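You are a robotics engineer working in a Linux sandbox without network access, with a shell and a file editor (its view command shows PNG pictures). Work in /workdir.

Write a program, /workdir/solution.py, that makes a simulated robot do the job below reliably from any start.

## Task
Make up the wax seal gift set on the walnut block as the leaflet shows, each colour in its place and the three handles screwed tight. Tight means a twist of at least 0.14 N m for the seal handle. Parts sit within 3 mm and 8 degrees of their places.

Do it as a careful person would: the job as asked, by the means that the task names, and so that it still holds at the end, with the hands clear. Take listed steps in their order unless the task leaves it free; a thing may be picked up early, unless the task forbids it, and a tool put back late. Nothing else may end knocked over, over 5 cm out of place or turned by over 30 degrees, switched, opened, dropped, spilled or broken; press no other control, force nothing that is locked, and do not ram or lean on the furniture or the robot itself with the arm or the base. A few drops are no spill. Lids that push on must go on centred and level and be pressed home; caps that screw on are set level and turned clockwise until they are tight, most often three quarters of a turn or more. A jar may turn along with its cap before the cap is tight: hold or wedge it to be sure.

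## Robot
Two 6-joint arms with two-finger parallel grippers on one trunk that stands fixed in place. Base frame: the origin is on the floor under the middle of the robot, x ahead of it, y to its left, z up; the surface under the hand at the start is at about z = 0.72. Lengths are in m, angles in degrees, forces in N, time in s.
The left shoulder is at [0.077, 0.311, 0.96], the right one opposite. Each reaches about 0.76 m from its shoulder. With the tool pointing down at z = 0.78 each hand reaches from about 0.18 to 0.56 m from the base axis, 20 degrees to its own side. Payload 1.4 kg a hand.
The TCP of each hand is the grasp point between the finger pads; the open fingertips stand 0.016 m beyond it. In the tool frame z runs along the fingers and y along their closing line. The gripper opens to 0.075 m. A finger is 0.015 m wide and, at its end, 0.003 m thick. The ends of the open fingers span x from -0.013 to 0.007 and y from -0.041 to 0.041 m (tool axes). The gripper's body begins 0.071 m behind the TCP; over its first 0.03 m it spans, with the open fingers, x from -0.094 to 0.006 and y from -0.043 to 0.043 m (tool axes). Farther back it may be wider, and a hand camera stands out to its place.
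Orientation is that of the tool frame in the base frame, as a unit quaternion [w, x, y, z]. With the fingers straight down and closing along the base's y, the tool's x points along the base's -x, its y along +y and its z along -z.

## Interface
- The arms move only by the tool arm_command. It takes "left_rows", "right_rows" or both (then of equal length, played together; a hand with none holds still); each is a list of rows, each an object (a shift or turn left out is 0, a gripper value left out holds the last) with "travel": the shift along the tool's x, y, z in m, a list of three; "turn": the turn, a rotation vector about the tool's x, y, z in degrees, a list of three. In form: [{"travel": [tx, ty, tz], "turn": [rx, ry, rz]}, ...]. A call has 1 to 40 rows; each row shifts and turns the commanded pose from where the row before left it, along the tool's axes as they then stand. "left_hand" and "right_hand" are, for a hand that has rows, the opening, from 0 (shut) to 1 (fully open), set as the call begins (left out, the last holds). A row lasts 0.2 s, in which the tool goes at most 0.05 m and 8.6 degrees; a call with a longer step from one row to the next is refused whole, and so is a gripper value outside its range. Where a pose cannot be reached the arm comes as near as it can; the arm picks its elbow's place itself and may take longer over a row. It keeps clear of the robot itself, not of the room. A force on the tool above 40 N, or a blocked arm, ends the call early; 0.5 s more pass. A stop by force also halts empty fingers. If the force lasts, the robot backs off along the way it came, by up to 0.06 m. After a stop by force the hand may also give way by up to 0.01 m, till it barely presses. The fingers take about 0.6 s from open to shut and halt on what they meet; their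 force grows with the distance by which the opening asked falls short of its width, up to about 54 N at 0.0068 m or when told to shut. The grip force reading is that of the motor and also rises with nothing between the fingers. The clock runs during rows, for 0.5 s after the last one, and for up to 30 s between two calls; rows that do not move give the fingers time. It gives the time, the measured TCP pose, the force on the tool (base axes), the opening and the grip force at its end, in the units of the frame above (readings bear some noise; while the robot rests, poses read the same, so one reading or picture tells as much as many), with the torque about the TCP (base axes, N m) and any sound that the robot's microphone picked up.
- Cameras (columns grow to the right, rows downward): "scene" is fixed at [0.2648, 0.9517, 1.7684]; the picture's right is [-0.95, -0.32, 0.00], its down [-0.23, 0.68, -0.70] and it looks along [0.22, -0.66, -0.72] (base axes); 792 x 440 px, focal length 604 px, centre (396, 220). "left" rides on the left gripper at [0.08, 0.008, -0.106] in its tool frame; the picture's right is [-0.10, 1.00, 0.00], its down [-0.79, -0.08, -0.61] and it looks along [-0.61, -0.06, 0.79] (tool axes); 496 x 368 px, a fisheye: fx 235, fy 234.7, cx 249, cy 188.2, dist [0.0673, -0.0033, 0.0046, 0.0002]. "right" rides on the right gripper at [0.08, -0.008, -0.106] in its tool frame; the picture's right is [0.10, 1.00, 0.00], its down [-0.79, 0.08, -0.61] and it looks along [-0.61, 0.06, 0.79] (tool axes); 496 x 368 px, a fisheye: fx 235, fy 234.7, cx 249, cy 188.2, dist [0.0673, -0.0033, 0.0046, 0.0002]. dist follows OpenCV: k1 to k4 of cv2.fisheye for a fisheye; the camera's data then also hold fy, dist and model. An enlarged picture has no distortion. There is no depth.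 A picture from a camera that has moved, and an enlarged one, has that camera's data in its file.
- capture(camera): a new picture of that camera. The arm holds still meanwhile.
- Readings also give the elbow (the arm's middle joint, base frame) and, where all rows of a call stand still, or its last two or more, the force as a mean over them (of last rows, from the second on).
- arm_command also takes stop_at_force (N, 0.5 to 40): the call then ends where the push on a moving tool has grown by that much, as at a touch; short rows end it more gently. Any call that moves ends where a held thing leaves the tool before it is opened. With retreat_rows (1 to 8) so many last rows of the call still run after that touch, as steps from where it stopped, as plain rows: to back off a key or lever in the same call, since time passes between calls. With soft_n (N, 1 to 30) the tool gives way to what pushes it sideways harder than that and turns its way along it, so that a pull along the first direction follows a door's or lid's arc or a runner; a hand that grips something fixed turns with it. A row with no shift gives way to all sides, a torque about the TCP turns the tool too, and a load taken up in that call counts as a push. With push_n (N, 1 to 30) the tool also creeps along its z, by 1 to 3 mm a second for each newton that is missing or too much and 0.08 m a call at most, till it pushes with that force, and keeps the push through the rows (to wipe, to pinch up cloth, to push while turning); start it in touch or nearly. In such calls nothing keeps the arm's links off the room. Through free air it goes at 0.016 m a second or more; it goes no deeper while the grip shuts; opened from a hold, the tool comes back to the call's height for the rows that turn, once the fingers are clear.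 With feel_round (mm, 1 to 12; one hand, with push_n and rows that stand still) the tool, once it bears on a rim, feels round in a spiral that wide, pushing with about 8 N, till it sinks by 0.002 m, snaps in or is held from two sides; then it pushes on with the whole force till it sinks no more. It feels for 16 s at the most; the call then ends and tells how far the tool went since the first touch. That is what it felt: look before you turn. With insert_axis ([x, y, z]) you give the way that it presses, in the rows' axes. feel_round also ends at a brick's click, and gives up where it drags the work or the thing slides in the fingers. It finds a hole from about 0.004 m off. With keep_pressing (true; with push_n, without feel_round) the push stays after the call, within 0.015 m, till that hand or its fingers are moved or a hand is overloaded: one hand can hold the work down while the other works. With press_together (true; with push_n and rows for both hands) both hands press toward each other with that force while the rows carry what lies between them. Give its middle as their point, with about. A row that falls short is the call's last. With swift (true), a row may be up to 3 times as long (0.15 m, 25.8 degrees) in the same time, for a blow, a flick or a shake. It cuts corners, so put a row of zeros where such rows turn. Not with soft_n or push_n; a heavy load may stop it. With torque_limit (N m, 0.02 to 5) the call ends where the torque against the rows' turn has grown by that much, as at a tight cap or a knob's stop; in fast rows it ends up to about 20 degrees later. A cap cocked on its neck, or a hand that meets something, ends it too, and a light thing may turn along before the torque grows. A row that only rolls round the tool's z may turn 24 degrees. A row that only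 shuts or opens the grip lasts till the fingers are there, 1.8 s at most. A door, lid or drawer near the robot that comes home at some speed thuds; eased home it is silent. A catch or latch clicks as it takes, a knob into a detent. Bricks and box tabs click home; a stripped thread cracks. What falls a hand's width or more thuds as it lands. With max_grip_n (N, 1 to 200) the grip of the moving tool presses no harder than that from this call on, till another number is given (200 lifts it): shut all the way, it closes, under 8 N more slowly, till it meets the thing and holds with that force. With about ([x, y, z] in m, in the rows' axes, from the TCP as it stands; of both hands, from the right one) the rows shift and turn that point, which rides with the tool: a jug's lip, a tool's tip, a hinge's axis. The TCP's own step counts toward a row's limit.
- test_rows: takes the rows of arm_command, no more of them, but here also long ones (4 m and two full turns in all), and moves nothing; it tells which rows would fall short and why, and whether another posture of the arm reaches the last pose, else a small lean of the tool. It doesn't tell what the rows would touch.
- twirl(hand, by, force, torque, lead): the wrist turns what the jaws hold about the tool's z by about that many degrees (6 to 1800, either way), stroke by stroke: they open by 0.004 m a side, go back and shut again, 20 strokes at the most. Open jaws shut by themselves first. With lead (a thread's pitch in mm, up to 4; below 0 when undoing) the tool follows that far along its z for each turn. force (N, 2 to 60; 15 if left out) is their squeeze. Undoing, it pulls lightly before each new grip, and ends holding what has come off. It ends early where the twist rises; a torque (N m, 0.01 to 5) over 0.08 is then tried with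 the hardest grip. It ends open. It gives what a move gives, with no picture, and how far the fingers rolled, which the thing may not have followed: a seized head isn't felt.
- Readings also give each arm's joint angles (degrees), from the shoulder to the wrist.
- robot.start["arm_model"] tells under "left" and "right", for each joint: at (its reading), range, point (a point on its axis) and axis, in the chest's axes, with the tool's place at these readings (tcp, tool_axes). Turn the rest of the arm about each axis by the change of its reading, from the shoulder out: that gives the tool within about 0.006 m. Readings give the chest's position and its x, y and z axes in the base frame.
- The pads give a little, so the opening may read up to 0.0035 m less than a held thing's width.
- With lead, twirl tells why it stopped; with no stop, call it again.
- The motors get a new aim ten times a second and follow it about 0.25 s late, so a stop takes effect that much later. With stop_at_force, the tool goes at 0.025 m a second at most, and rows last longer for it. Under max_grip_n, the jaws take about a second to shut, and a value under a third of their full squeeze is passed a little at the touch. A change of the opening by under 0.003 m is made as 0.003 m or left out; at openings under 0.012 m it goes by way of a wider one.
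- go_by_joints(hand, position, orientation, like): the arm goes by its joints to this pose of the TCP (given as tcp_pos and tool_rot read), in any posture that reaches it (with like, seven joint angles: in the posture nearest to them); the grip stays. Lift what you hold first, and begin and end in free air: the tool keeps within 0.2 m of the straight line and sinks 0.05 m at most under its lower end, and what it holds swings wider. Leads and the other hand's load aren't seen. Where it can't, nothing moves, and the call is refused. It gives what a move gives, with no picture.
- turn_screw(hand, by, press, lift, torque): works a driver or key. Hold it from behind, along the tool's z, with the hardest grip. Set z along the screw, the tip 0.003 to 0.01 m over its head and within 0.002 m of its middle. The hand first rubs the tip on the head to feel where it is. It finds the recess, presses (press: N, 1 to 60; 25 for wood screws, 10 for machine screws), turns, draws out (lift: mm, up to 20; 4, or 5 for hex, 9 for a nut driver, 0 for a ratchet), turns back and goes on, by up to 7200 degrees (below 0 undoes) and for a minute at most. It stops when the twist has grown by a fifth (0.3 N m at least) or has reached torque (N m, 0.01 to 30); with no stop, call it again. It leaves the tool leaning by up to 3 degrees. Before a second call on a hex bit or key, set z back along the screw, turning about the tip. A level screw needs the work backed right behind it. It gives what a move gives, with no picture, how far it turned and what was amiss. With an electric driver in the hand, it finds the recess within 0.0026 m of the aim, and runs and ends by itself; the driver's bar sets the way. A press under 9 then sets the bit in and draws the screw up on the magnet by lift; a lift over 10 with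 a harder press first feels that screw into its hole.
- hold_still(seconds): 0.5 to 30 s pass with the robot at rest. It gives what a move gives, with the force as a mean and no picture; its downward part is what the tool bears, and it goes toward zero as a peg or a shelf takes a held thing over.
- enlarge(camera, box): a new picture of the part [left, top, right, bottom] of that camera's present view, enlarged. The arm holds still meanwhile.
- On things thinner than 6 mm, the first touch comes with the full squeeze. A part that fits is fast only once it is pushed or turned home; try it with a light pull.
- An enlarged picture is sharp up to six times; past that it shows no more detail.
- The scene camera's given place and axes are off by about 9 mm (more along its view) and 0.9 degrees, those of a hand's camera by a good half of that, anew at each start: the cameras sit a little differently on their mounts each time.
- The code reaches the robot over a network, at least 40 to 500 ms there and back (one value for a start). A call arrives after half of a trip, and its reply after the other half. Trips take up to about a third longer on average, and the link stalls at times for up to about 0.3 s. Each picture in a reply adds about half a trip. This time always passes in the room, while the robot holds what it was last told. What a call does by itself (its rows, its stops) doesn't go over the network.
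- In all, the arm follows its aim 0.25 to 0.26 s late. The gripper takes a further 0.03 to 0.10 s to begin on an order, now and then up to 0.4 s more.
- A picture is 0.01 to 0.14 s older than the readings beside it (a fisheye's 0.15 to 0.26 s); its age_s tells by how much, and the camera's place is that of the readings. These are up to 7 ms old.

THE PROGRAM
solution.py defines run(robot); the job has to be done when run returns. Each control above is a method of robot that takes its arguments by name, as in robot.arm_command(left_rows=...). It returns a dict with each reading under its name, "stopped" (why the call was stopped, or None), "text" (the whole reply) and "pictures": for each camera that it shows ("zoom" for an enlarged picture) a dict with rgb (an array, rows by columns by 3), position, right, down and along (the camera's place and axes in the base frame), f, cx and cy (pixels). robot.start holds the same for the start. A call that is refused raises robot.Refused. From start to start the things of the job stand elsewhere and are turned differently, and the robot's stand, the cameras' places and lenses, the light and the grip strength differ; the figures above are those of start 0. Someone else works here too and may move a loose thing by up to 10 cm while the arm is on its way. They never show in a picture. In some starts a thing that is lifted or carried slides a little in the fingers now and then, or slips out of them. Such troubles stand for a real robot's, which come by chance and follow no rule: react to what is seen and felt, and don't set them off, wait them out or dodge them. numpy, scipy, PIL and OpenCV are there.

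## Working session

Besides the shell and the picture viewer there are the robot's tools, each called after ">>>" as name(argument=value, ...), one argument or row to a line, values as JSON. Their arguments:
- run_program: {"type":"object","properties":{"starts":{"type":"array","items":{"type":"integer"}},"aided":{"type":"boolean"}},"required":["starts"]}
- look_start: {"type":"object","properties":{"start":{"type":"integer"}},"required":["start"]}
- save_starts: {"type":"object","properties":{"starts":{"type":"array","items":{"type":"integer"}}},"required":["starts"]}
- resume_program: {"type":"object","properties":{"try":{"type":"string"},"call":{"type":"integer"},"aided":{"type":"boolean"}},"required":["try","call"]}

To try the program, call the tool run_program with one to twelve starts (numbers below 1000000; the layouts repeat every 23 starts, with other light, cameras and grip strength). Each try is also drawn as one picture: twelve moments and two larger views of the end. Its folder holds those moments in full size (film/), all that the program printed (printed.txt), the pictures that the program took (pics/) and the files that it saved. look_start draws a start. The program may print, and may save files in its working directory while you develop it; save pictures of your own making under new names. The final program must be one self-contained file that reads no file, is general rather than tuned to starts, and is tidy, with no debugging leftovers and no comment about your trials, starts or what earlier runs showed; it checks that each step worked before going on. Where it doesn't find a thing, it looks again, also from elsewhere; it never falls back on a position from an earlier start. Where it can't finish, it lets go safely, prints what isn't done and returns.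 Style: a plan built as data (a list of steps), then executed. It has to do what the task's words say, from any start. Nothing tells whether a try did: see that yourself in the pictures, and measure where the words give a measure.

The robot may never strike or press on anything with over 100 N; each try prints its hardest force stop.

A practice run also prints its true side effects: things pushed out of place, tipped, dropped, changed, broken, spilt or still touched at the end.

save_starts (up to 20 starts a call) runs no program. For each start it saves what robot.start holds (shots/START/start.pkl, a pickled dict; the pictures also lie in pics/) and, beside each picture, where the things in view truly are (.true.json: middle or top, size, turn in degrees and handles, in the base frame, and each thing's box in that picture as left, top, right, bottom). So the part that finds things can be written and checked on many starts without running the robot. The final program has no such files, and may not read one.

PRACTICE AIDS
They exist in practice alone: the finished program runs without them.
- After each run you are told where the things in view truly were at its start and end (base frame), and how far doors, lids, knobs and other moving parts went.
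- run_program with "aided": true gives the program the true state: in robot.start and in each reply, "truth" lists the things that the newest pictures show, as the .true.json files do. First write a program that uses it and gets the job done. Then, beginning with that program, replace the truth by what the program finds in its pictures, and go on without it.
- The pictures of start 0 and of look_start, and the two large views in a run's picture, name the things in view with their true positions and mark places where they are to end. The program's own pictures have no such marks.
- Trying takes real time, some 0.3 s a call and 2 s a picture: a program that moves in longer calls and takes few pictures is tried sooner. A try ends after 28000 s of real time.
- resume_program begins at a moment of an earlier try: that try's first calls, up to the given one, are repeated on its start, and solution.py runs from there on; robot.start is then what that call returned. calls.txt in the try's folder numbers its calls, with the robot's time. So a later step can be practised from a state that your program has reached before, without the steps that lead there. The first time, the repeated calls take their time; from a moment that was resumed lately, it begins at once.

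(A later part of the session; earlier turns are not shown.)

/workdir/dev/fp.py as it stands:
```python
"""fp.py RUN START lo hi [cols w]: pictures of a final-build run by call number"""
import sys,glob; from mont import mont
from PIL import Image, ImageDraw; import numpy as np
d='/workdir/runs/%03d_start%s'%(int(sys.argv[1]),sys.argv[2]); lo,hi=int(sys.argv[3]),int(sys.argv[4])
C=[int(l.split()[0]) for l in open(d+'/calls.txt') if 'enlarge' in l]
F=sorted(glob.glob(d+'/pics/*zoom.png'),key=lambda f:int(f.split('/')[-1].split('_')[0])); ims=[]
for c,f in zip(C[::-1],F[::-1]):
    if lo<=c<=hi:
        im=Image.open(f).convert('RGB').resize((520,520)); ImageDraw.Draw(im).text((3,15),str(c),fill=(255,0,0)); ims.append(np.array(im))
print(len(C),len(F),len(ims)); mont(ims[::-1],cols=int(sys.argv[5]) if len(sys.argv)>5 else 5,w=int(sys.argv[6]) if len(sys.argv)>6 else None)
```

View /tmp/m.png

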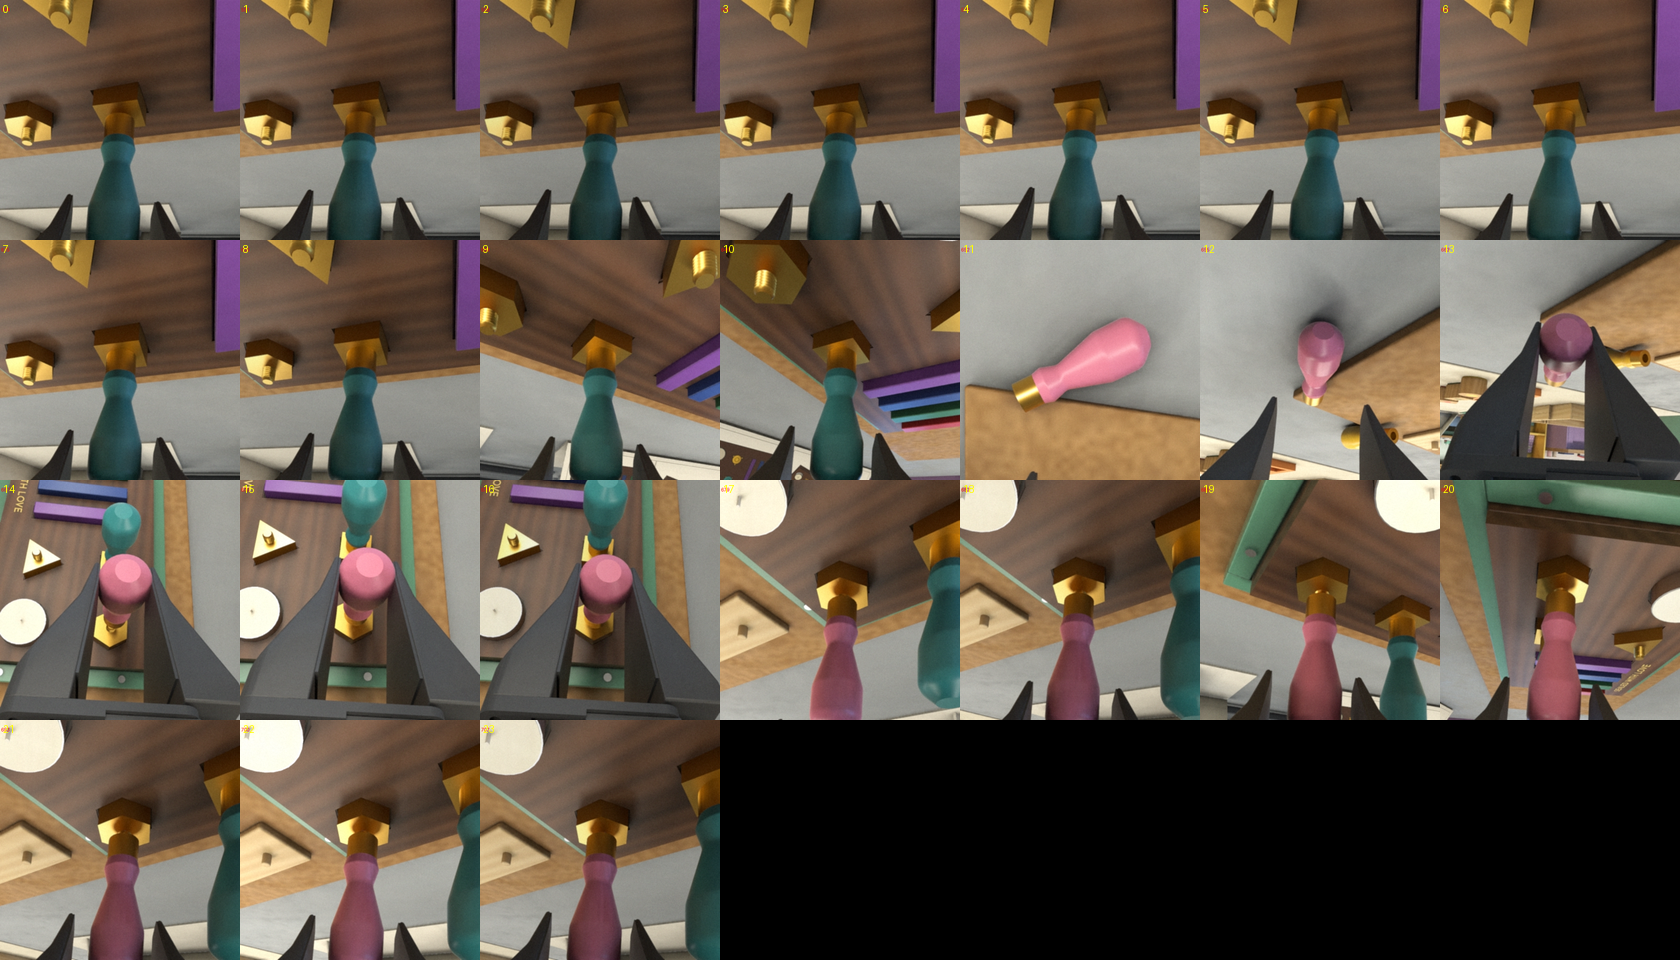

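```bash
cd /workdir/dev; OMP_NUM_THREADS=1 python3 fp.py 52 277 330 500 8 220
```

```text
186 186 38
```

View /tmp/m.png

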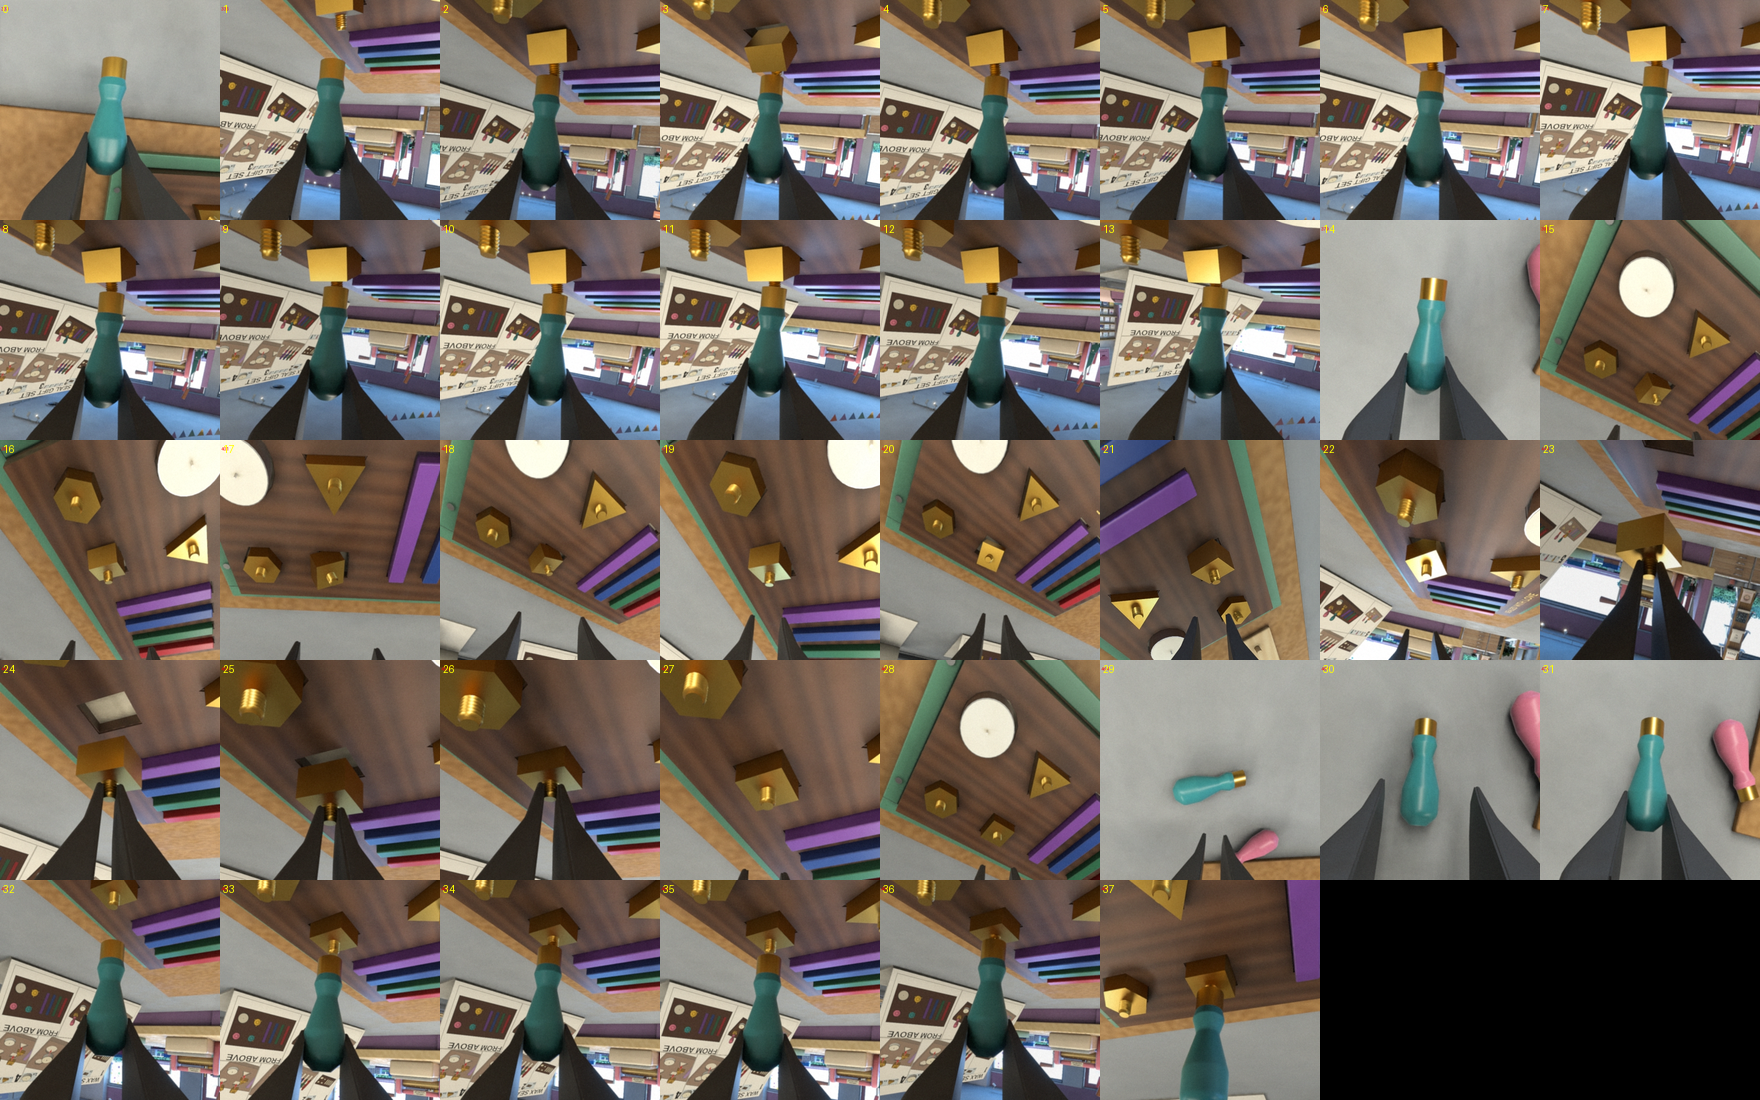

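```bash
cd /workdir/dev; OMP_NUM_THREADS=1 python3 fp.py 52 277 215 335 7 250
```

```text
186 186 29
```

```bash
cd /workdir; grep -n -E "^def |^class |^    def " solution.py
```

```text
19:def unit(v):
24:def length(v):
28:def shift(p):
34:def frame(R, p=(0, 0, 0)):
40:def turn(vector, about=(0, 0, 0)):
46:def turn_of(T):
50:def inv(T):
54:def apply(T, points):
58:def angle(a, b):
62:def bearing(v):
66:def swing(a, b):
71:def offset(A, B):
76:def nudged(T, rotation, travel):
83:def alike(T, other, mm, degrees):
89:def polygon(sides, inner, phase=0.0):
94:def rectangle(x, y):
98:def ring(outline, z):
102:def spread(A, B, gap):
110:class Solid:
113:    def __init__(self, corners, rounding=0.0):
128:    def distance(self, points):
131:    def entry(self, eye, points):
139:    def edges(self, eye, gap):
152:def prism(outline, low, high, rounding=0.0):
156:def lathe(*profile, sides=28):
160:def box(low, high, rounding=0.0):
164:class Shape:
167:    def __init__(self, *solids):
174:    def surface(self):
185:    def distance(self, points):
188:    def entry(self, eye, points):
191:    def edges(self, eye, gap):
204:def concealed(eye, points, things):
233:def nearness(colour, faded):
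245:def sample(image, pixels):
251:class View:
254:    def __init__(self, picture, pose):
262:    def eye(self):
265:    def likeness(self, colour, faded=False):
278:    def outline(self, colour):
282:    def pixels(self, points):
286:    def rays(self, pixels):
290:    def shows(self, pixels, border=3):
293:    def hidden(self, points, things):
297:def edge_marks(view, shape, T, likeness, blockers, span):
328:def met(place, weight):
332:def fit(view, shape, T, turns, shifts, blockers, likeness=None, span=12.0, expected=None, pivot=None):
380:class Fixture(Shape):
385:    def __init__(self, pockets):
391:    def edges(self, eye, gap):
415:class Relief:
419:    def __init__(self, things=(), heights=None):
431:    def cells(self, points):
434:    def pocketed(self):
440:    def widened(self, mm):
443:    def gap(self, points):
446:    def landings(self, points, direction, ahead):
459:def tilted(tilt, headings):
463:def spins(count, axis=Z, about=(0, 0, 0)):
473:class Form:
482:    def lean(self, T):
485:    def usual(self, T):
488:    def is_unclear(self, T, sight):
492:    def as_felt(self, hold, width):
496:    def apart(self, A, B):
502:class Stick(Form):
515:    def as_felt(self, hold, width):
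519:class TeaLight(Form):
526:class Die(Form):
530:    def __init__(self, sides, inner, phase=0):
547:    def is_unclear(self, T, sight):
551:class Handle(Form):
586:def finger_solids(side):
598:def tool_pose(p, heading=0.0, lean=0.0):
603:def hub(name):
607:def joint_angles(name, T):
626:def pose_at(name, angles):
633:def bent(name, T, by):
639:def drawn_in(angles, elbow):
645:def within_reach(name, T, elbow):
649:def blend(A, B, part):
654:def between(A, B, step=0.04, degrees=7.5):
660:def paced(name, chain, pace):
677:class Setback(Exception):
684:class Hand:
690:    def __init__(self, robot, name):
699:    def read(self, what):
703:    def reading(self):
707:    def pose(self):
711:    def width(self):
715:    def holding(self):
718:    def reckoned(self, more=0):
721:    def as_read(self, T):
724:    def correct(self, tool, vagueness=0, anchor=True):
748:    def outward(self, point):
752:    def angles(self, T):
755:    def room(self, T):
766:    def ease(self, T):
771:    def gripper(self):
774:    def carried(self):
777:    def command(self, rows, opening=None, **options):
789:    def settle(self):
796:    def follow(self, poses, pace=10, pressing=False, elbow=STRETCHED - 3, **options):
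813:    def move(self, T, step=0.02, **options):
816:    def shut(self, force):
819:    def open(self, opening):
823:    def arc(self, *vias):
837:    def vantages(self, point, distance, aside=0):
848:    def look(self, point, radius):
858:    def enlarge(self, window):
862:    def calibrate(self):
881:class Sighting:
888:def middle_of(part, T):
892:def rivals(a, b):
898:def nearest_turn(form, goal, T):
902:def attitude(form, up, yaw, middle=(0, 0, 0)):
907:def silhouette(view, things, size=None, corner=0, scale=1):
921:def grown(mask, pixels):
926:def search_block(view, middle):
947:def guesses(view, form, spot, evidence, earlier):
970:def landed(view, part, T):
977:def judge(view, part, T, like, clear, blockers):
999:def colour_map(view, colour, faded):
1013:def identify(view, parts, spot, clear, blockers, earlier):
1015:    def belief(new):
1037:def detect(view, parts, blockers, earlier):
1063:def refit(view, part, T, blockers, turns, shifts, pivot=None, starts=(HERE,)):
1067:    def best_from(poses, spans):
1075:def in_fingers(view, part, T, tool, blockers, firm):
1094:def astray(view, form, T, goal):
1101:class Landmarks:
1105:    def __init__(self, view, fixture, placed, blockers, gap):
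1116:    def edges(self, eye, gap):
1120:def localise(view, tool, point, placed, blockers):
1129:    def best_from(*starts):
1140:def orient(view, tool, point, placed, blockers):
1162:def gripper_points():
1176:class Obstacles:
1179:    def __init__(self, things):
1183:    def touches(self, points, layer, allowed=0.0):
1186:    def crowding(self, T, opening, width):
1196:    def effort(self, hand, poses, opening, width):
1212:    def risk(self, hand, path, opening):
1221:    def risk_at(self, T, opening):
1224:    def is_free(self, spot, radius):
1229:def hovering(T, height):
1236:def remote(hands, point):
1241:def grips(form):
1264:class Route:
1267:    def __init__(self, form, goal, hands, obstacles=None):
1271:    def placing(self, hand, poses, holds, widths):
1277:    def arriving(self, hand, holds, widths, height=0):
1285:    def stops(self):
1299:    def letting_go(self, hand, holds, widths):
1304:    def direct(self):
1309:    def onward(self):
1321:    def take(self, T, surcharge):
1343:    def rake(self, T, surcharge):
1361:    def put(self, hand, hold, width, makeshift):
1380:def seat_of(pocket):
1384:def highest_corner(form, T, goal):
1390:def spiral(radius):
1395:def resting_pose(hand):
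1399:class Bench:
1402:    def __init__(self, robot):
1407:    def fixed(self, but=()):
1410:    def loose(self, but=None):
1414:    def things(self):
1419:    def travel(self, hand, T, opening=None):
1426:    def fly(self, hand, T, opening=None):
1433:    def park(self, hand):
1438:    def withdraw(self, hand):
1446:    def observe(self, hand, point, radius, doubtful=(), anchor=True, by_board=False):
1460:    def search(self, hand, point, radius):
1480:    def face(self, point, distance, aside=0):
1498:    def look_at(self, point, distance, radius, aside=0):
1502:    def look_again(self, point):
1508:    def take_bearings(self, hand, point, distance, aside):
1524:    def find_block(self):
1543:    def survey(self, aside=0):
1548:    def find(self, part):
1571:    def watch(self, hand, spot=None, first=False):
1584:    def sits(self, view, hand, name, slack=0):
1590:    def amiss(self, *names, slack=0):
1604:    def check(self, *names):
1615:    def lose(self, part, T):
1624:    def approach(self, part, goal):
1656:    def scoop(self, hand, form, grip, take):
1668:    def draw_near(self, rake, T):
1674:    def pick_up(self, part, goal):
1707:    def release(self, hand):
1711:    def set_down(self, hand, T):
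1725:    def fetch(self, part, goal):
1738:    def gather(self):
1753:    def insert(self, hand, goal, depth):
1788:    def put(self, name, goal, depth):
1796:    def lay(self, name, pocket):
1803:    def recover(self):
1819:    def put_aside(self, hand):
1828:    def in_sight(self, eye, name, die, radius):
1833:    def stroke(self, name, die):
1854:    def examine(self, hand, name, die):
1865:    def is_down(self, name, die):
1868:    def rehearse(self, hand, poses, name, die):
1880:    def twist(self, hand, poses, piece):
1888:    def screw_on(self, name, die):
1943:def attempt(bench, step):
1954:def run(robot):
```

View /tmp/m.png

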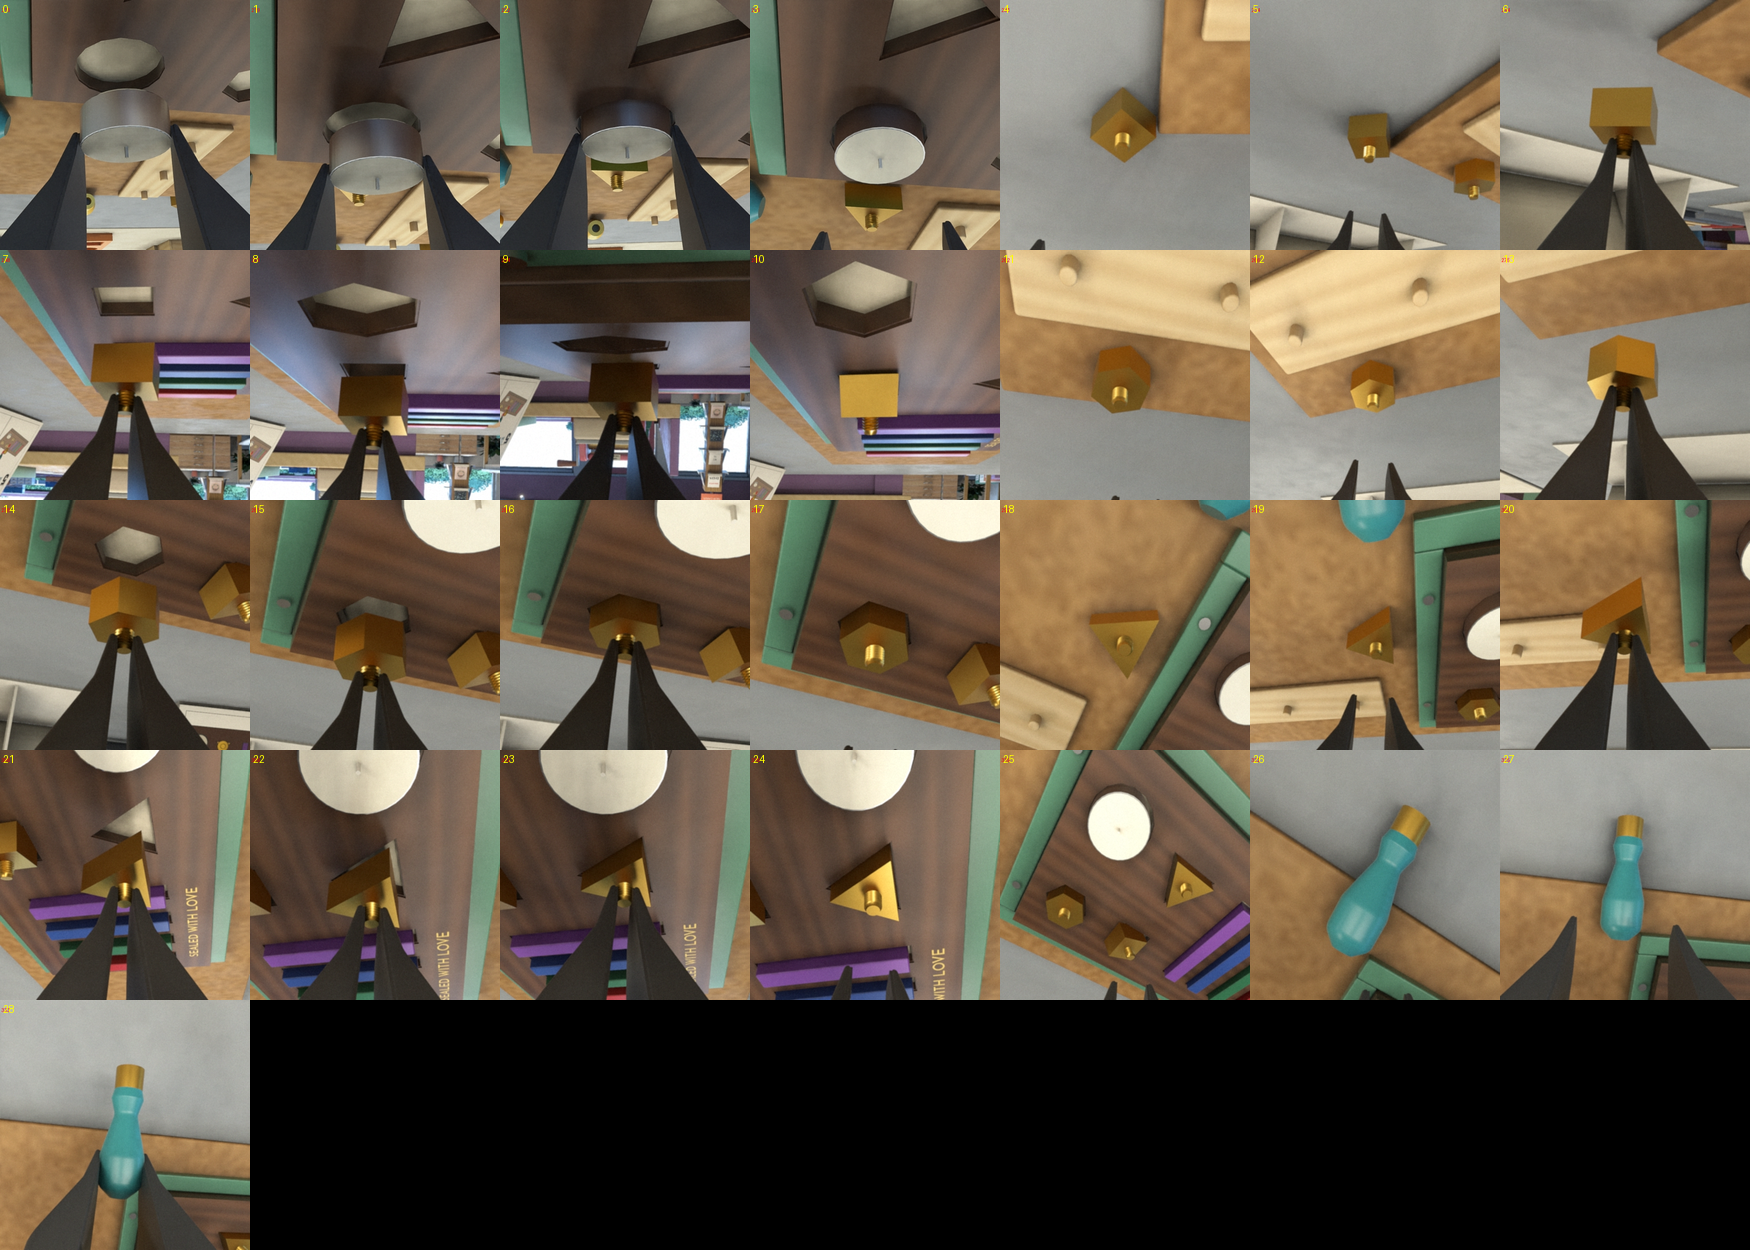

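```bash
cd /workdir; sed -n 1440,1971p solution.py
```

```text
        up, back = hovering(hand.pose, HOVER), hand.pose @ shift(-HOVER * Z)
        elbows = [joint_angles(hand.name, hand.as_read(T))[2] for T in (up, back)]
        hand.move(up if hand.room(up) > 5 and elbows[0] > min(elbows[1] - 2, BENT_ELBOW - 7) else back)

    # Looking

    def observe(self, hand, point, radius, doubtful=(), anchor=True, by_board=False):
        """Takes a picture, and corrects the hand's pose by the block and the parts that are surely in their places.

        If asked to, it makes do with the board where the block does not show."""
        view, sure = hand.look(point, radius), [name for name in self.placed if name not in doubtful]
        blockers = hand.gripper() + hand.carried() + self.loose() + self.fixed(but=sure)
        tool, shown = localise(view, hand.pose, point, self.fixed(but=doubtful), blockers)
        if shown:
            hand.correct(tool, anchor=anchor and shown > 0.25)
        elif by_board and (found := orient(view, hand.pose, point, self.fixed(), blockers)):
            hand.correct(*found)
        view.pose, view.shows_block = hand.pose @ hand.mount, shown > 0
        return view

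    def search(self, hand, point, radius):
        """Looks for loose parts round a point and brings the sightings up to date."""
        view, blockers = self.observe(hand, point, radius, by_board=True), hand.gripper() + self.fixed()
        found = detect(view, [p for p in PARTS.values() if p.name not in self.placed], blockers, self.sightings)

        def in_plain_view(s):
            corners = apply(s.pose, s.part.form.shape.corners)
            return (length(corners - view.eye).max() < CLOSE + 0.05 and view.shows(view.pixels(corners), 15).all()
                    and view.hidden(corners + 4 * MM * Z, blockers + [(RAISED, HERE)]).mean() < 0.2)

        def worth(s):
            return s.score / (s.distance + 0.3)

        self.sightings = [s for s in self.sightings if not in_plain_view(s)]
        for new in found:
            older = [s for s in self.sightings if s not in found and rivals(s, new)]
            if all(worth(new) > 0.8 * worth(s) for s in older):
                self.sightings = [s for s in self.sightings if s not in older] + [new]
        return found

    def face(self, point, distance, aside=0):
        """Brings the hand that has the best view of a point there."""
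        things, options = self.fixed() + [(RAISED, HERE)], []
        things = [(shape, T) for shape, T in things if shape.distance(apply(inv(T), point)) > 0]
        obstacles = Obstacles(self.things())
        for hand in self.hands:
            across = max(0, -SIDE[hand.name] * apply(inv(hand.base), point)[1])
            for cost, T in hand.vantages(point, distance, aside):
                eye = (T @ hand.mount)[:3, 3]
                cost += any(shape.entry(apply(inv(P), eye), apply(inv(P), point[None])) < 0.9 for shape, P in things)
                cost += 10 * obstacles.risk_at(T, hand.width) + 0.3 * hand.parked + 3 * across
                options.append((cost, hand, T))
        if not options:
            return None
        _, hand, T = min(options, key=lambda o: o[0])
        self.travel(hand, T)
        return hand

    def look_at(self, point, distance, radius, aside=0):
        hand = self.face(point, distance, aside)
        return self.search(hand, point, radius) if hand else []

    def look_again(self, point):
        """Takes what has been seen only poorly for mere hints, and looks what really lies round a point."""
        for s in self.sightings:
            s.score = s.score if s.score > CERTAIN else min(s.score, LIKELY)
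        self.look_at(point, 0.22, 0.12)

    def take_bearings(self, hand, point, distance, aside):
        """Searches a picture for the whole block, and tells whether the hand has learnt from it."""
        for _, T in hand.vantages(point, distance, aside)[:1]:
            hand.follow(hand.arc(T))
            view = hand.look(point, 0.19)
            block, score = max((fit(view, FIXTURE, T, 3, 10, hand.gripper(), view.likeness("pale"), 14)
                                for T in search_block(view, point)), key=lambda f: f[1])
            if score > 0.45 and (not hand.anchors or alike(block, HERE, 60, 12)):
                tool = inv(block) @ hand.pose
                if not hand.anchors:
                    hand.base = inv(shift(block[:3, 3]) @ turn(Z * bearing(block[:3, 0])))
                hand.correct(tool)
                hand.error = np.zeros((2, 3))
                return True
        return False

    def find_block(self):
        """Each hand finds how its camera sits, and sees the block from several sides."""
        for hand in self.hands:
            hand.follow(hand.arc(resting_pose(hand)), opening=FULL_OPENING)
        for hand in self.hands:
            calibrated = bool(hand.anchors) or hand.calibrate()
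            for x, y, aside in ((0.54, 0.03, 0), (0.54, 0.03, 20), (0.5, 0.2, 0), (0.5, -0.12, 0), (0.38, 0.03, 0)):
                point = np.array([x, y * SIDE[hand.name], 0.72 - TABLE])
                if not calibrated:
                    hand.follow(hand.arc(tool_pose([0.35, point[1] + 0.15 * SIDE[hand.name], 0.96], aside)))
                    calibrated = hand.calibrate()
                if calibrated and not hand.anchors:
                    self.take_bearings(hand, point, 0.42, aside)
            if not hand.anchors:
                raise Setback("the block was not found")
            for distance, aside in ((0.32, 35), (0.32, -35), (0.25, 0)):
                self.take_bearings(hand, np.zeros(3), distance, aside * SIDE[hand.name])
            self.park(hand)

    def survey(self, aside=0):
        for x, y in ((0.11, 0.13), (0.11, 0.39), (-0.16, 0.39), (-0.16, 0.13),
                     (-0.16, -0.13), (-0.16, -0.39), (0.11, -0.39), (0.11, -0.13)):
            self.look_at(np.array([x, y, -15 * MM]), 0.36, 0.165, aside)

    def find(self, part):
        """Looks closely wherever a part may be, from several sides, till it is seen well."""
        for aside, enough in ((0, 0.38), (35, 0.32), (-35, 0.26)):
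            tried = []
            if aside:
                self.survey(aside / 2)
            for _ in range(5):
                leads = [s for s in self.sightings if s.part.colour == part.colour
                         and all(length(middle_of(s.part, s.pose) - p) > 0.03 for p in tried)]
                if not leads:
                    break
                lead = max(leads, key=lambda s: s.score + 1 if s.part is part else s.distance - s.score)
                spot = middle_of(lead.part, lead.pose)
                found = self.look_at(spot, 0.2, 0.06 if lead.score > LIKELY else 0.12, aside)
                good = [s for s in found if s.part is part and s.score > enough]
                if good:
                    return max(good, key=lambda s: s.score)
                near = [s for s in found if s.part.colour == part.colour and length(middle_of(s.part, s.pose) - spot) < 0.03]
                if not any(s.score > LIKELY for s in near):
                    self.look_at(spot, 0.34, 0.17, aside)
                tried.append(spot)
        raise Setback(f"the {part.name} was not found")

    def watch(self, hand, spot=None, first=False):
        """Looks how the part sits in the fingers, and tells its pose. Over a spot of the block, the block has to show too."""
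        part, hold, _ = hand.load
        view = self.observe(hand, middle_of(part, hand.pose @ inv(hold)) if spot is None else spot, part.form.shape.radius + 0.03)
        if spot is not None and not view.shows_block:
            raise Setback(f"the block does not show under the {part.name}")
        T, score = in_fingers(view, part, hand.pose @ inv(hold), hand.pose, hand.gripper() + self.fixed(),
                              firm=part.form is HANDLE and not first)
        if score < 0.22:
            raise Setback(f"the {part.name} does not show in the fingers")
        hand.load = hand.load._replace(hold=inv(T) @ hand.pose)
        return T

    def sits(self, view, hand, name, slack=0):
        """Whether a picture shows a part where it was put."""
        part, goal = PARTS[name], self.placed[name]
        T, score = refit(view, part, goal, hand.gripper() + self.fixed([name]), 3, [1.5, 1.5, 3])
        return score > 0.3 and astray(view, part.form, T, goal) < part.form.play + slack

    def amiss(self, *names, slack=0):
        """The parts that are not in their places, after looks from other sides too where that is in doubt."""
        places = {name: middle_of(PARTS[name], self.placed[name]) for name in names if name in self.placed}
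        amiss = []
        for half in (-1, 1):
            doubtful = [name for name in places if places[name][1] * half > 0]
            for aside in (0, 35, -35):
                middle = np.mean([places[name] for name in doubtful], 0) if doubtful else None
                if doubtful and (hand := self.face(middle, 0.24, aside)):
                    view = self.observe(hand, middle, 0.085, doubtful)
                    doubtful = [name for name in doubtful if not self.sits(view, hand, name, slack)]
            amiss += doubtful
        return amiss

    def check(self, *names):
        """A part that is out of place counts as loose again; a handle, or a die under one, as not yet tight."""
        amiss = self.amiss(*names)
        for name, T in [(name, self.placed[name]) for name in amiss]:
            handles = {other for other, P in self.placed.items() if PARTS[other].form is HANDLE and length(P[:2, 3] - T[:2, 3]) < 0.01}
            self.upset |= handles
            if not handles:
                self.lose(PARTS[name], T)
        if amiss:
            raise Setback(f"not in place: {', '.join(amiss)}")

    def lose(self, part, T):
        """Notes where to look first for a part that is loose."""
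        self.placed.pop(part.name, None)
        self.upset.add(part.name)
        middle = middle_of(part, T)
        self.sightings.append(Sighting(part, shift(Z * min(0, 0.03 - GROUND.gap(middle))) @ T, LIKELY, CLOSE))

    # Handling

    def approach(self, part, goal):
        """Brings an open hand over a part, ready for a grip from which there is a way to the goal.

        With every new look it becomes less ready to change over to another grip. A grip from over which the part
        looks quite different, or does not show, counts as failed."""
        seen, hand, route = self.find(part), None, Route(part.form, goal, self.hands)
        for resolve in (0, 1.5, 3, 6, 9, 12, 15):
            def surcharge(candidate, T):
                failed = sum(3.0 * alike(T, other, 25, 25) for other in self.failed_grips)
                return failed - (0 if candidate is not hand else resolve * alike(hovering(T, HOVER), hand.pose, 20, 14))

            route.obstacles = Obstacles(self.fixed() + self.loose(but=seen))
            take = route.take(seen.pose, surcharge)
            if take.cost == np.inf:
                self.look_again(middle_of(part, seen.pose))
                raise Setback(f"there is no way to grip the {part.name}")
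            over = hovering(seen.pose @ take.grip, HOVER)
            if take.hand is hand and alike(over, hand.pose, 20, 14):
                return take, seen, route
            hand = take.hand
            self.travel(hand, over, take.opening)
            found = self.search(hand, middle_of(part, seen.pose), 0.075)
            found = [s for s in found if s.part is part and s.score > max(LIKELY, 0.5 * seen.score)]
            if all(part.form.apart(s.pose, seen.pose) > 60 for s in found):
                self.failed_grips.append(seen.pose @ take.grip)
            if found:
                seen = max(found, key=lambda s: s.score)
            else:
                self.lose(part, seen.pose)
                seen, hand = self.find(part), None
        raise Setback(f"the {part.name} is not seen the same way twice")

    def scoop(self, hand, form, grip, take):
        """With slanting jaws, sets the lower fingertip on the ground, slides it up to a part and keeps it down."""
        side = -int(np.sign(grip[2, 1]))
        finger = apply(grip @ shift(side * Y * take.opening / 2), FINGERS[side].corners)
        ahead = unit(-side * grip[:3, 1] * [1, 1, 0])
        touching = shift(-Z * (SURFACE.gap(finger).min() + MM)) @ grip
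        path = [shift(ahead * mm * MM) @ touching for mm in form.scooping]
        hand.follow(between(hand.pose, path[0], 4 * MM) + path, pressing=True)
        for mm in (3, 5, 7):
            if hand.read("contact_force")[2] < 9:
                hand.follow([shift(-Z * mm * MM) @ path[-1]], pressing=True)

    def draw_near(self, rake, T):
        path = [T @ P for P in rake.path]
        down, up = ([shift(Z * mm * MM) @ P for mm in range(3, 25, 3)] for P in (path[0], path[-1]))
        rake.hand.move(down[-1], 10 * MM)
        rake.hand.follow(down[::-1] + path + up, elbow=ELBOW_KINK + 5)

    def pick_up(self, part, goal):
        """Takes a part. Where grips keep missing, it tries farther and nearer, which the camera is least sure of."""
        for _ in range(8):
            take, seen, route = self.approach(part, goal)
            if isinstance(take, Take):
                break
            self.draw_near(take, seen.pose)
        else:
            raise Setback(f"the {part.name} stays out of reach")
        hand, grip = take.hand, seen.pose @ take.grip
        sight = unit(middle_of(part, seen.pose) - (hand.pose @ hand.mount)[:3, 3])
        grip = shift(sight * FARTHER[self.misses[part.name] % len(FARTHER)] * MM) @ grip
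        self.failed_grips.append(grip)
        self.misses[part.name] += 1
        hand.move(hovering(grip, 24 * MM), opening=take.opening)
        if take.makeshift and abs(grip[2, 1]) > 0.38:
            self.scoop(hand, part.form, grip, take)
        else:
            hand.move(grip, 5 * MM, stop_at_force=10)
        hand.shut(part.form.squeeze)
        give = part.form.squeeze * PAD_GIVE
        excess = hand.width + give - take.width
        if not -3.5 < excess / MM < (6.5 if take.makeshift else 3.5):
            raise Setback(f"the fingers have missed the {part.name}")
        hand.load = Load(part, take.hold, take.width + excess / 2)
        self.sightings = [s for s in self.sightings if s.part is not part or (s.score > LIKELY and not rivals(s, seen))]
        hand.move(shift(0.015 * Z) @ hovering(hand.pose, HOVER - 0.015))
        hand.load = Load(part, part.form.as_felt(take.hold, hand.width + give), hand.width + give)
        self.watch(hand, first=True)
        self.failed_grips.pop()
        del self.misses[part.name]
        return take, route

    def release(self, hand):
        hand.open(hand.load.width + 2 * NARROW_GAP + MM)
        self.withdraw(hand)

    def set_down(self, hand, T):
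        part, hold, _ = hand.load
        self.travel(hand, shift(Z * 0.04) @ T @ hold)
        with suppress(Setback):
            self.watch(hand)
        hand.move(shift(Z * 0.02) @ T @ hand.load.hold)
        down = shift(Z * (TABLE - PRESS - apply(T, part.form.shape.corners)[:, 2].min())) @ T @ hand.load.hold
        hand.move(down, 4 * MM, pressing=True)
        if hand.pose[2, 3] > down[2, 3] + 3 * PRESS:
            self.blocked.append((part.form.shape, T))
            raise Setback(f"the {part.name} does not come down on the table")
        self.release(hand)
        self.lose(part, T)

    def fetch(self, part, goal):
        """Gets a part into a hand in such a way that it can be put at its goal."""
        for _ in range(5):
            take, route = self.pick_up(part, goal)
            hand = take.hand
            T, arrived = route.put(hand, hand.load.hold, hand.load.width, take.makeshift)
            if T is None:
                raise Setback(f"the {part.name} is held awkwardly")
            if arrived:
                return hand, T
            self.set_down(hand, T)
        raise Setback(f"the {part.name} does not come to lie handily")

    def gather(self):
        """Brings in the handles that lie far off or behind the block, while none stands on it in the arms' way."""
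        def awkward(point):
            return remote(self.hands, point) or (point[0] > 0.075 and abs(point[1]) < 0.15)

        for part in [part for part in PARTS.values() if part.form is HANDLE]:
            seen = max((s for s in self.sightings if s.part is part), key=lambda s: s.score, default=None)
            if seen and awkward(middle_of(part, seen.pose)):
                take, route = self.pick_up(part, seat_of("square pocket") @ shift(Z * ON_STUD))
                T, _ = route.put(take.hand, take.hand.load.hold, take.hand.load.width, makeshift=True)
                if T is None:
                    raise Setback(f"there is no place for the {part.name}")
                self.set_down(take.hand, T)
                self.find(part)

    def insert(self, hand, goal, depth):
        """Lines the held part up over its goal, where a rim stands this high, and lowers it home.

        A stick that catches on the rim with one end is tried again toward the other. Otherwise a part that catches
        feels round, also nearer and farther, which the camera is least sure of."""
        part, obstacles, spot = hand.load.part, Obstacles(self.things()), middle_of(hand.load.part, goal)
        aside, downhill = np.zeros(3), None

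        def above(height):
            return shift(Z * height + aside) @ goal @ hand.load.hold

        self.travel(hand, above(depth + 25 * MM))
        T = self.watch(hand)
        away = unit((spot - (hand.pose @ hand.mount)[:3, 3]) * [1, 1, 0])
        skid = part.form.skid * unit(2 * unit(hand.pose[:3, 2] * [1, 1, 0]) + unit(hand.outward(spot)))
        for farther, radius in ((0, 0), (0, 3), (0, 4.5), (-2, 3), (4, 3), (-2, 4.5)):
            step, radius = (farther * away, radius) if downhill is None else (2 * downhill, 0)
            goal, aside = nearest_turn(part.form, goal, T), aside + step * MM
            crowding = obstacles.crowding(above(depth - MM)[None], *np.full((2, 1), hand.width))
            stretched = hand.ease(nudged(above(depth), *-hand.error)) < STRETCHED + 3
            if crowding == np.inf or hand.room(above(0)) < 2 or (radius and stretched):
                break
            hand.follow([above(depth + mm * MM) for mm in (14, 9, 4)])
            self.watch(hand, spot)
            down = [above(z) for z in np.linspace(depth + 3 * MM, depth - PRESS, 4)]
            hand.follow(down + [shift(p - skid) @ down[-1] for p in spiral(radius)] + [above(-2.5 * MM)], pressing=True)
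            T = self.watch(hand, spot)
            is_low = highest_corner(part.form, T, goal) < max(depth / 2, 3.2 * MM * bool(radius))
            if is_low and length(middle_of(part, T)[:2] - spot[:2]) < 5 * MM:
                return goal
            downhill = -np.sign(T[2, 0] * T[0, 0]) * X if part.form is STICK and abs(T[2, 0]) > 0.03 else None
        if part.form is HANDLE or highest_corner(part.form, T, goal) > depth + 3 * MM:
            raise Setback(f"the {part.name} does not go in")
        return goal

    def put(self, name, goal, depth):
        part = PARTS[name]
        hand, goal = self.fetch(part, goal)
        self.placed[name] = self.insert(hand, goal, depth)
        self.sightings = [s for s in self.sightings if s.part is not part]
        self.release(hand)
        return hand

    def lay(self, name, pocket):
        if name not in self.placed:
            hand, part = self.put(name, seat_of(pocket), POCKET_DEPTH), PARTS[name]
            view = self.observe(hand, middle_of(part, self.placed[name]), part.form.shape.radius + 0.03, [name])
            if not self.sits(view, hand, name):
                self.check(name)

    def recover(self):
        """After a setback, sets down what is still held and takes the hands out of the things."""
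        for hand in self.hands:
            if hand.holding:
                with suppress(Setback):
                    self.put_aside(hand)
            if hand.holding:
                with suppress(Setback):
                    hand.move(shift(Z * (TABLE - hand.pose[2, 3])) @ hand.pose, 5 * MM, stop_at_force=8, pressing=True)
            if hand.load:
                self.lose(hand.load.part, hand.carried()[0][1])
            if hand.anchors and not hand.parked:
                with suppress(Setback):
                    hand.open(max(hand.width + 8 * MM, 15 * MM))
                    self.withdraw(hand)

    def put_aside(self, hand):
        hand.move(shift(Z * 0.03) @ hand.pose)
        part, hold, width = hand.load
        T, _ = Route(part.form, HERE, self.hands, Obstacles(self.things() + self.blocked)).put(hand, hold, width, makeshift=True)
        if T is not None:
            self.set_down(hand, T)

    # Screwing

    def in_sight(self, eye, name, die, radius):
        """Whether the other parts leave a view of where a handle meets its die."""
        joint = apply(self.placed[die], ring(polygon(4, radius), SCREWED_HOME))
        return not concealed(eye, joint, self.fixed([name, die])).any()

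    def stroke(self, name, die):
        """The hand and the poses for a long clockwise stroke round a standing handle, with steep fingers if possible."""
        obstacles, options = Obstacles(self.fixed([name]) + self.loose()), []
        bulb = shift(np.r_[self.placed[name][:2, 3], 58 * MM + (ON_STUD + SCREWED_HOME) / 2 - POCKET_DEPTH])
        for hand, lean in product(self.hands, range(10, 56, 5)):
            poses = np.array([bulb @ tool_pose([0, 0, 0], heading, lean) @ shift(-PADS) for heading in range(720, 0, -6)])
            back = poses @ shift(-HOVER * Z)
            elbow = np.minimum(hand.angles(poses), hand.angles(back))[:, 2]
            free = (hand.room(poses) > 12) & (hand.room(back) > 6) & (elbow > BENT_ELBOW + 3)
            free[free] = obstacles.crowding(poses[free], *np.outer([STROKE_OPENING, 27 * MM], np.ones(free.sum()))) < 2.5
            for first, last in np.flatnonzero(np.diff(np.r_[False, free, False])).reshape(-1, 2):
                spare = max(0, last - first - 25) // 2
                run = poses[first + spare:last - spare]
                while len(run) and not self.in_sight((run[-1] @ hand.mount)[:3, 3], name, die, 11 * MM):
                    run = run[:-1]
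                options += [(min(len(run), 25) - np.interp(lean, [0, 40, 55], [0, 5, 16]), hand, run)] * int(len(run) > 5)
        if not options:
            self.look_again(bulb[:3, 3])
            raise Setback(f"there is no room to turn the {name}")
        return max(options, key=lambda o: o[0])[1:]

    def examine(self, hand, name, die):
        """Looks how far a handle has gone down on its die, unless another part is in the way."""
        seat, blockers = self.placed[die], hand.gripper() + self.fixed([name, die])
        view = self.observe(hand, seat[:3, 3] + 0.03 * Z, 0.06, [name], anchor=False)
        if self.in_sight(view.eye, name, die, 6 * MM):
            D, _ = refit(view, PARTS[die], seat, blockers + [(HANDLE.shape, self.placed[name])], 4, [0.7, 0.7, 3], np.zeros(3))
            H, score = refit(view, PARTS[name], D @ inv(seat) @ self.placed[name], blockers, 3, [0.4, 0.4, 3], np.zeros(3))
            if score < LIKELY:
                raise Setback(f"the {name} does not show on its die")
            self.placed[name] = seat @ shift(Z * np.clip((inv(D) @ H)[2, 3], SCREWED_HOME, ON_STUD))

    def is_down(self, name, die):
        return self.placed[name][2, 3] - self.placed[die][2, 3] < SCREWED_HOME + 1.5 * MM

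    def rehearse(self, hand, poses, name, die):
        """Goes backward along a stroke with open fingers, and tells the poses to aim at so as to follow it truly."""
        self.travel(hand, poses[-1] @ shift(-HOVER * Z), STROKE_OPENING)
        self.examine(hand, name, die)
        marks, errors = [len(poses) - 1, len(poses) // 2, 0], []
        for last, mark in zip(marks[:1] + marks, marks):
            hand.follow(between(hand.pose, poses[last], 10 * MM) + list(poses[mark:last][::-1]), STROKE_PACE)
            self.examine(hand, name, die)
            errors.append(hand.error)
        errors = interp1d(marks, errors, axis=0)(range(len(poses)))
        return np.array([nudged(T, *-error) for T, error in zip(poses, errors)])

    def twist(self, hand, poses, piece):
        """Turns through a stroke piece by piece, and tells how far it got and whether the handle withstood."""
        for end in range(piece, len(poses) + piece - 1, piece):
            hand.follow(shift(-Z * PRESS) @ poses[end - piece + 1:end + 1], STROKE_PACE, pressing=True)
            if hand.read("wrist_torque")[2] > TWIST:
                return end, True
        return len(poses), False

    def screw_on(self, name, die):
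        """Sets a handle on its die's stud and turns it stroke by stroke, till it has twice withstood the twist."""
        if self.amiss(name, slack=6 * MM):
            self.lose(PARTS[name], self.placed[name])
            self.check(die)
        if die not in self.placed:
            raise Setback(f"the {die} is not in its pocket")
        if name not in self.placed:
            self.upset.add(die)
            self.put(name, self.placed[die] @ shift(Z * ON_STUD), STUD_TOP - ON_STUD)
            self.upset.remove(die)
        hand, poses = self.stroke(name, die)
        poses, stops, turned = self.rehearse(hand, poses, name, die), 0, 0
        while turned < 3000 and stops < 4:
            hand.error = np.zeros((2, 3))
            hand.shut(STROKE_GRIP if turned < 2000 else 200)
            if abs(hand.width - 26 * MM) > 3 * MM:
                raise Setback(f"the fingers have missed the {name}")
            end, withstood = self.twist(hand, poses, 5 if stops or self.is_down(name, die) else len(poses))
            hand.open(STROKE_OPENING)
            self.examine(hand, name, die)
            stops, turned = (stops + 1) * withstood, turned + 6 * end
            if stops > 1 and self.is_down(name, die):
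                self.placed[name] = self.placed[die] @ shift(Z * SCREWED_HOME)
                with suppress(Setback):
                    self.withdraw(hand)
                return
            hand.error = np.zeros((2, 3))
            hand.follow(poses[end::-1], STROKE_PACE)
        raise Setback(f"the {name} does not get tight")


# ---------------------------------------------------------------- the job

Step = namedtuple("Step", "aim action arguments", defaults=[()])

STICKS = {"red stick": "slot 1", "green stick": "slot 2", "blue stick": "slot 3", "purple stick": "slot 4"}
LIGHT = {"tea light": "round pocket"}
DIES = {f"{shape} die": f"{shape} pocket" for shape in ("square", "hexagonal", "triangular")}
SEALS = {"teal handle": "square die", "pink handle": "hexagonal die", "yellow handle": "triangular die"}

PLAN = [
    Step("the block found", Bench.find_block),
    Step("the table looked over", Bench.survey),
    *[Step(f"the {name} in {slot}", Bench.lay, (name, slot)) for name, slot in STICKS.items()],
    Step("the sticks checked", Bench.check, (*STICKS,)),
    *[Step(f"the {name} in the {pocket}", Bench.lay, (name, pocket)) for name, pocket in {**LIGHT, **DIES}.items()],
    Step("the tea light and the dies checked", Bench.check, (*LIGHT, *DIES)),
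    Step("the handles within easy reach", Bench.gather),
    *[Step(f"the {name} tight on the {die}", Bench.screw_on, (name, die)) for name, die in SEALS.items()],
    Step("the whole set checked", Bench.check, (*PARTS,)),
]
ROUNDS = (8, 12)


def attempt(bench, step):
    try:
        step.action(bench, *step.arguments)
        return True
    except Exception as trouble:
        print(f"Setback on the way to {step.aim}: {trouble}")
        with suppress(Exception):
            bench.recover()
        return False


def run(robot):
    """Always does the first step that is still open; a part that comes loose opens its steps again.

    A step that has failed too often is left for the next round."""
    bench, done, failures = Bench(robot), set(), Counter()
    for limit in ROUNDS:
        while step := next((s for s in (PLAN if PLAN[0] in done else PLAN[:1]) if s not in done and failures[s] < limit), None):
            worked = attempt(bench, step)
            failures[step] += not worked
            done = {s for s in done if bench.upset.isdisjoint(s.arguments)} | ({step} if worked else set())
            bench.upset.clear()
    for hand in bench.hands:
        with suppress(Setback, robot.Refused):
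            if hand.anchors:
                bench.park(hand)
    for step in PLAN:
        if step not in done:
            print(f"Not done: {step.aim}")
```

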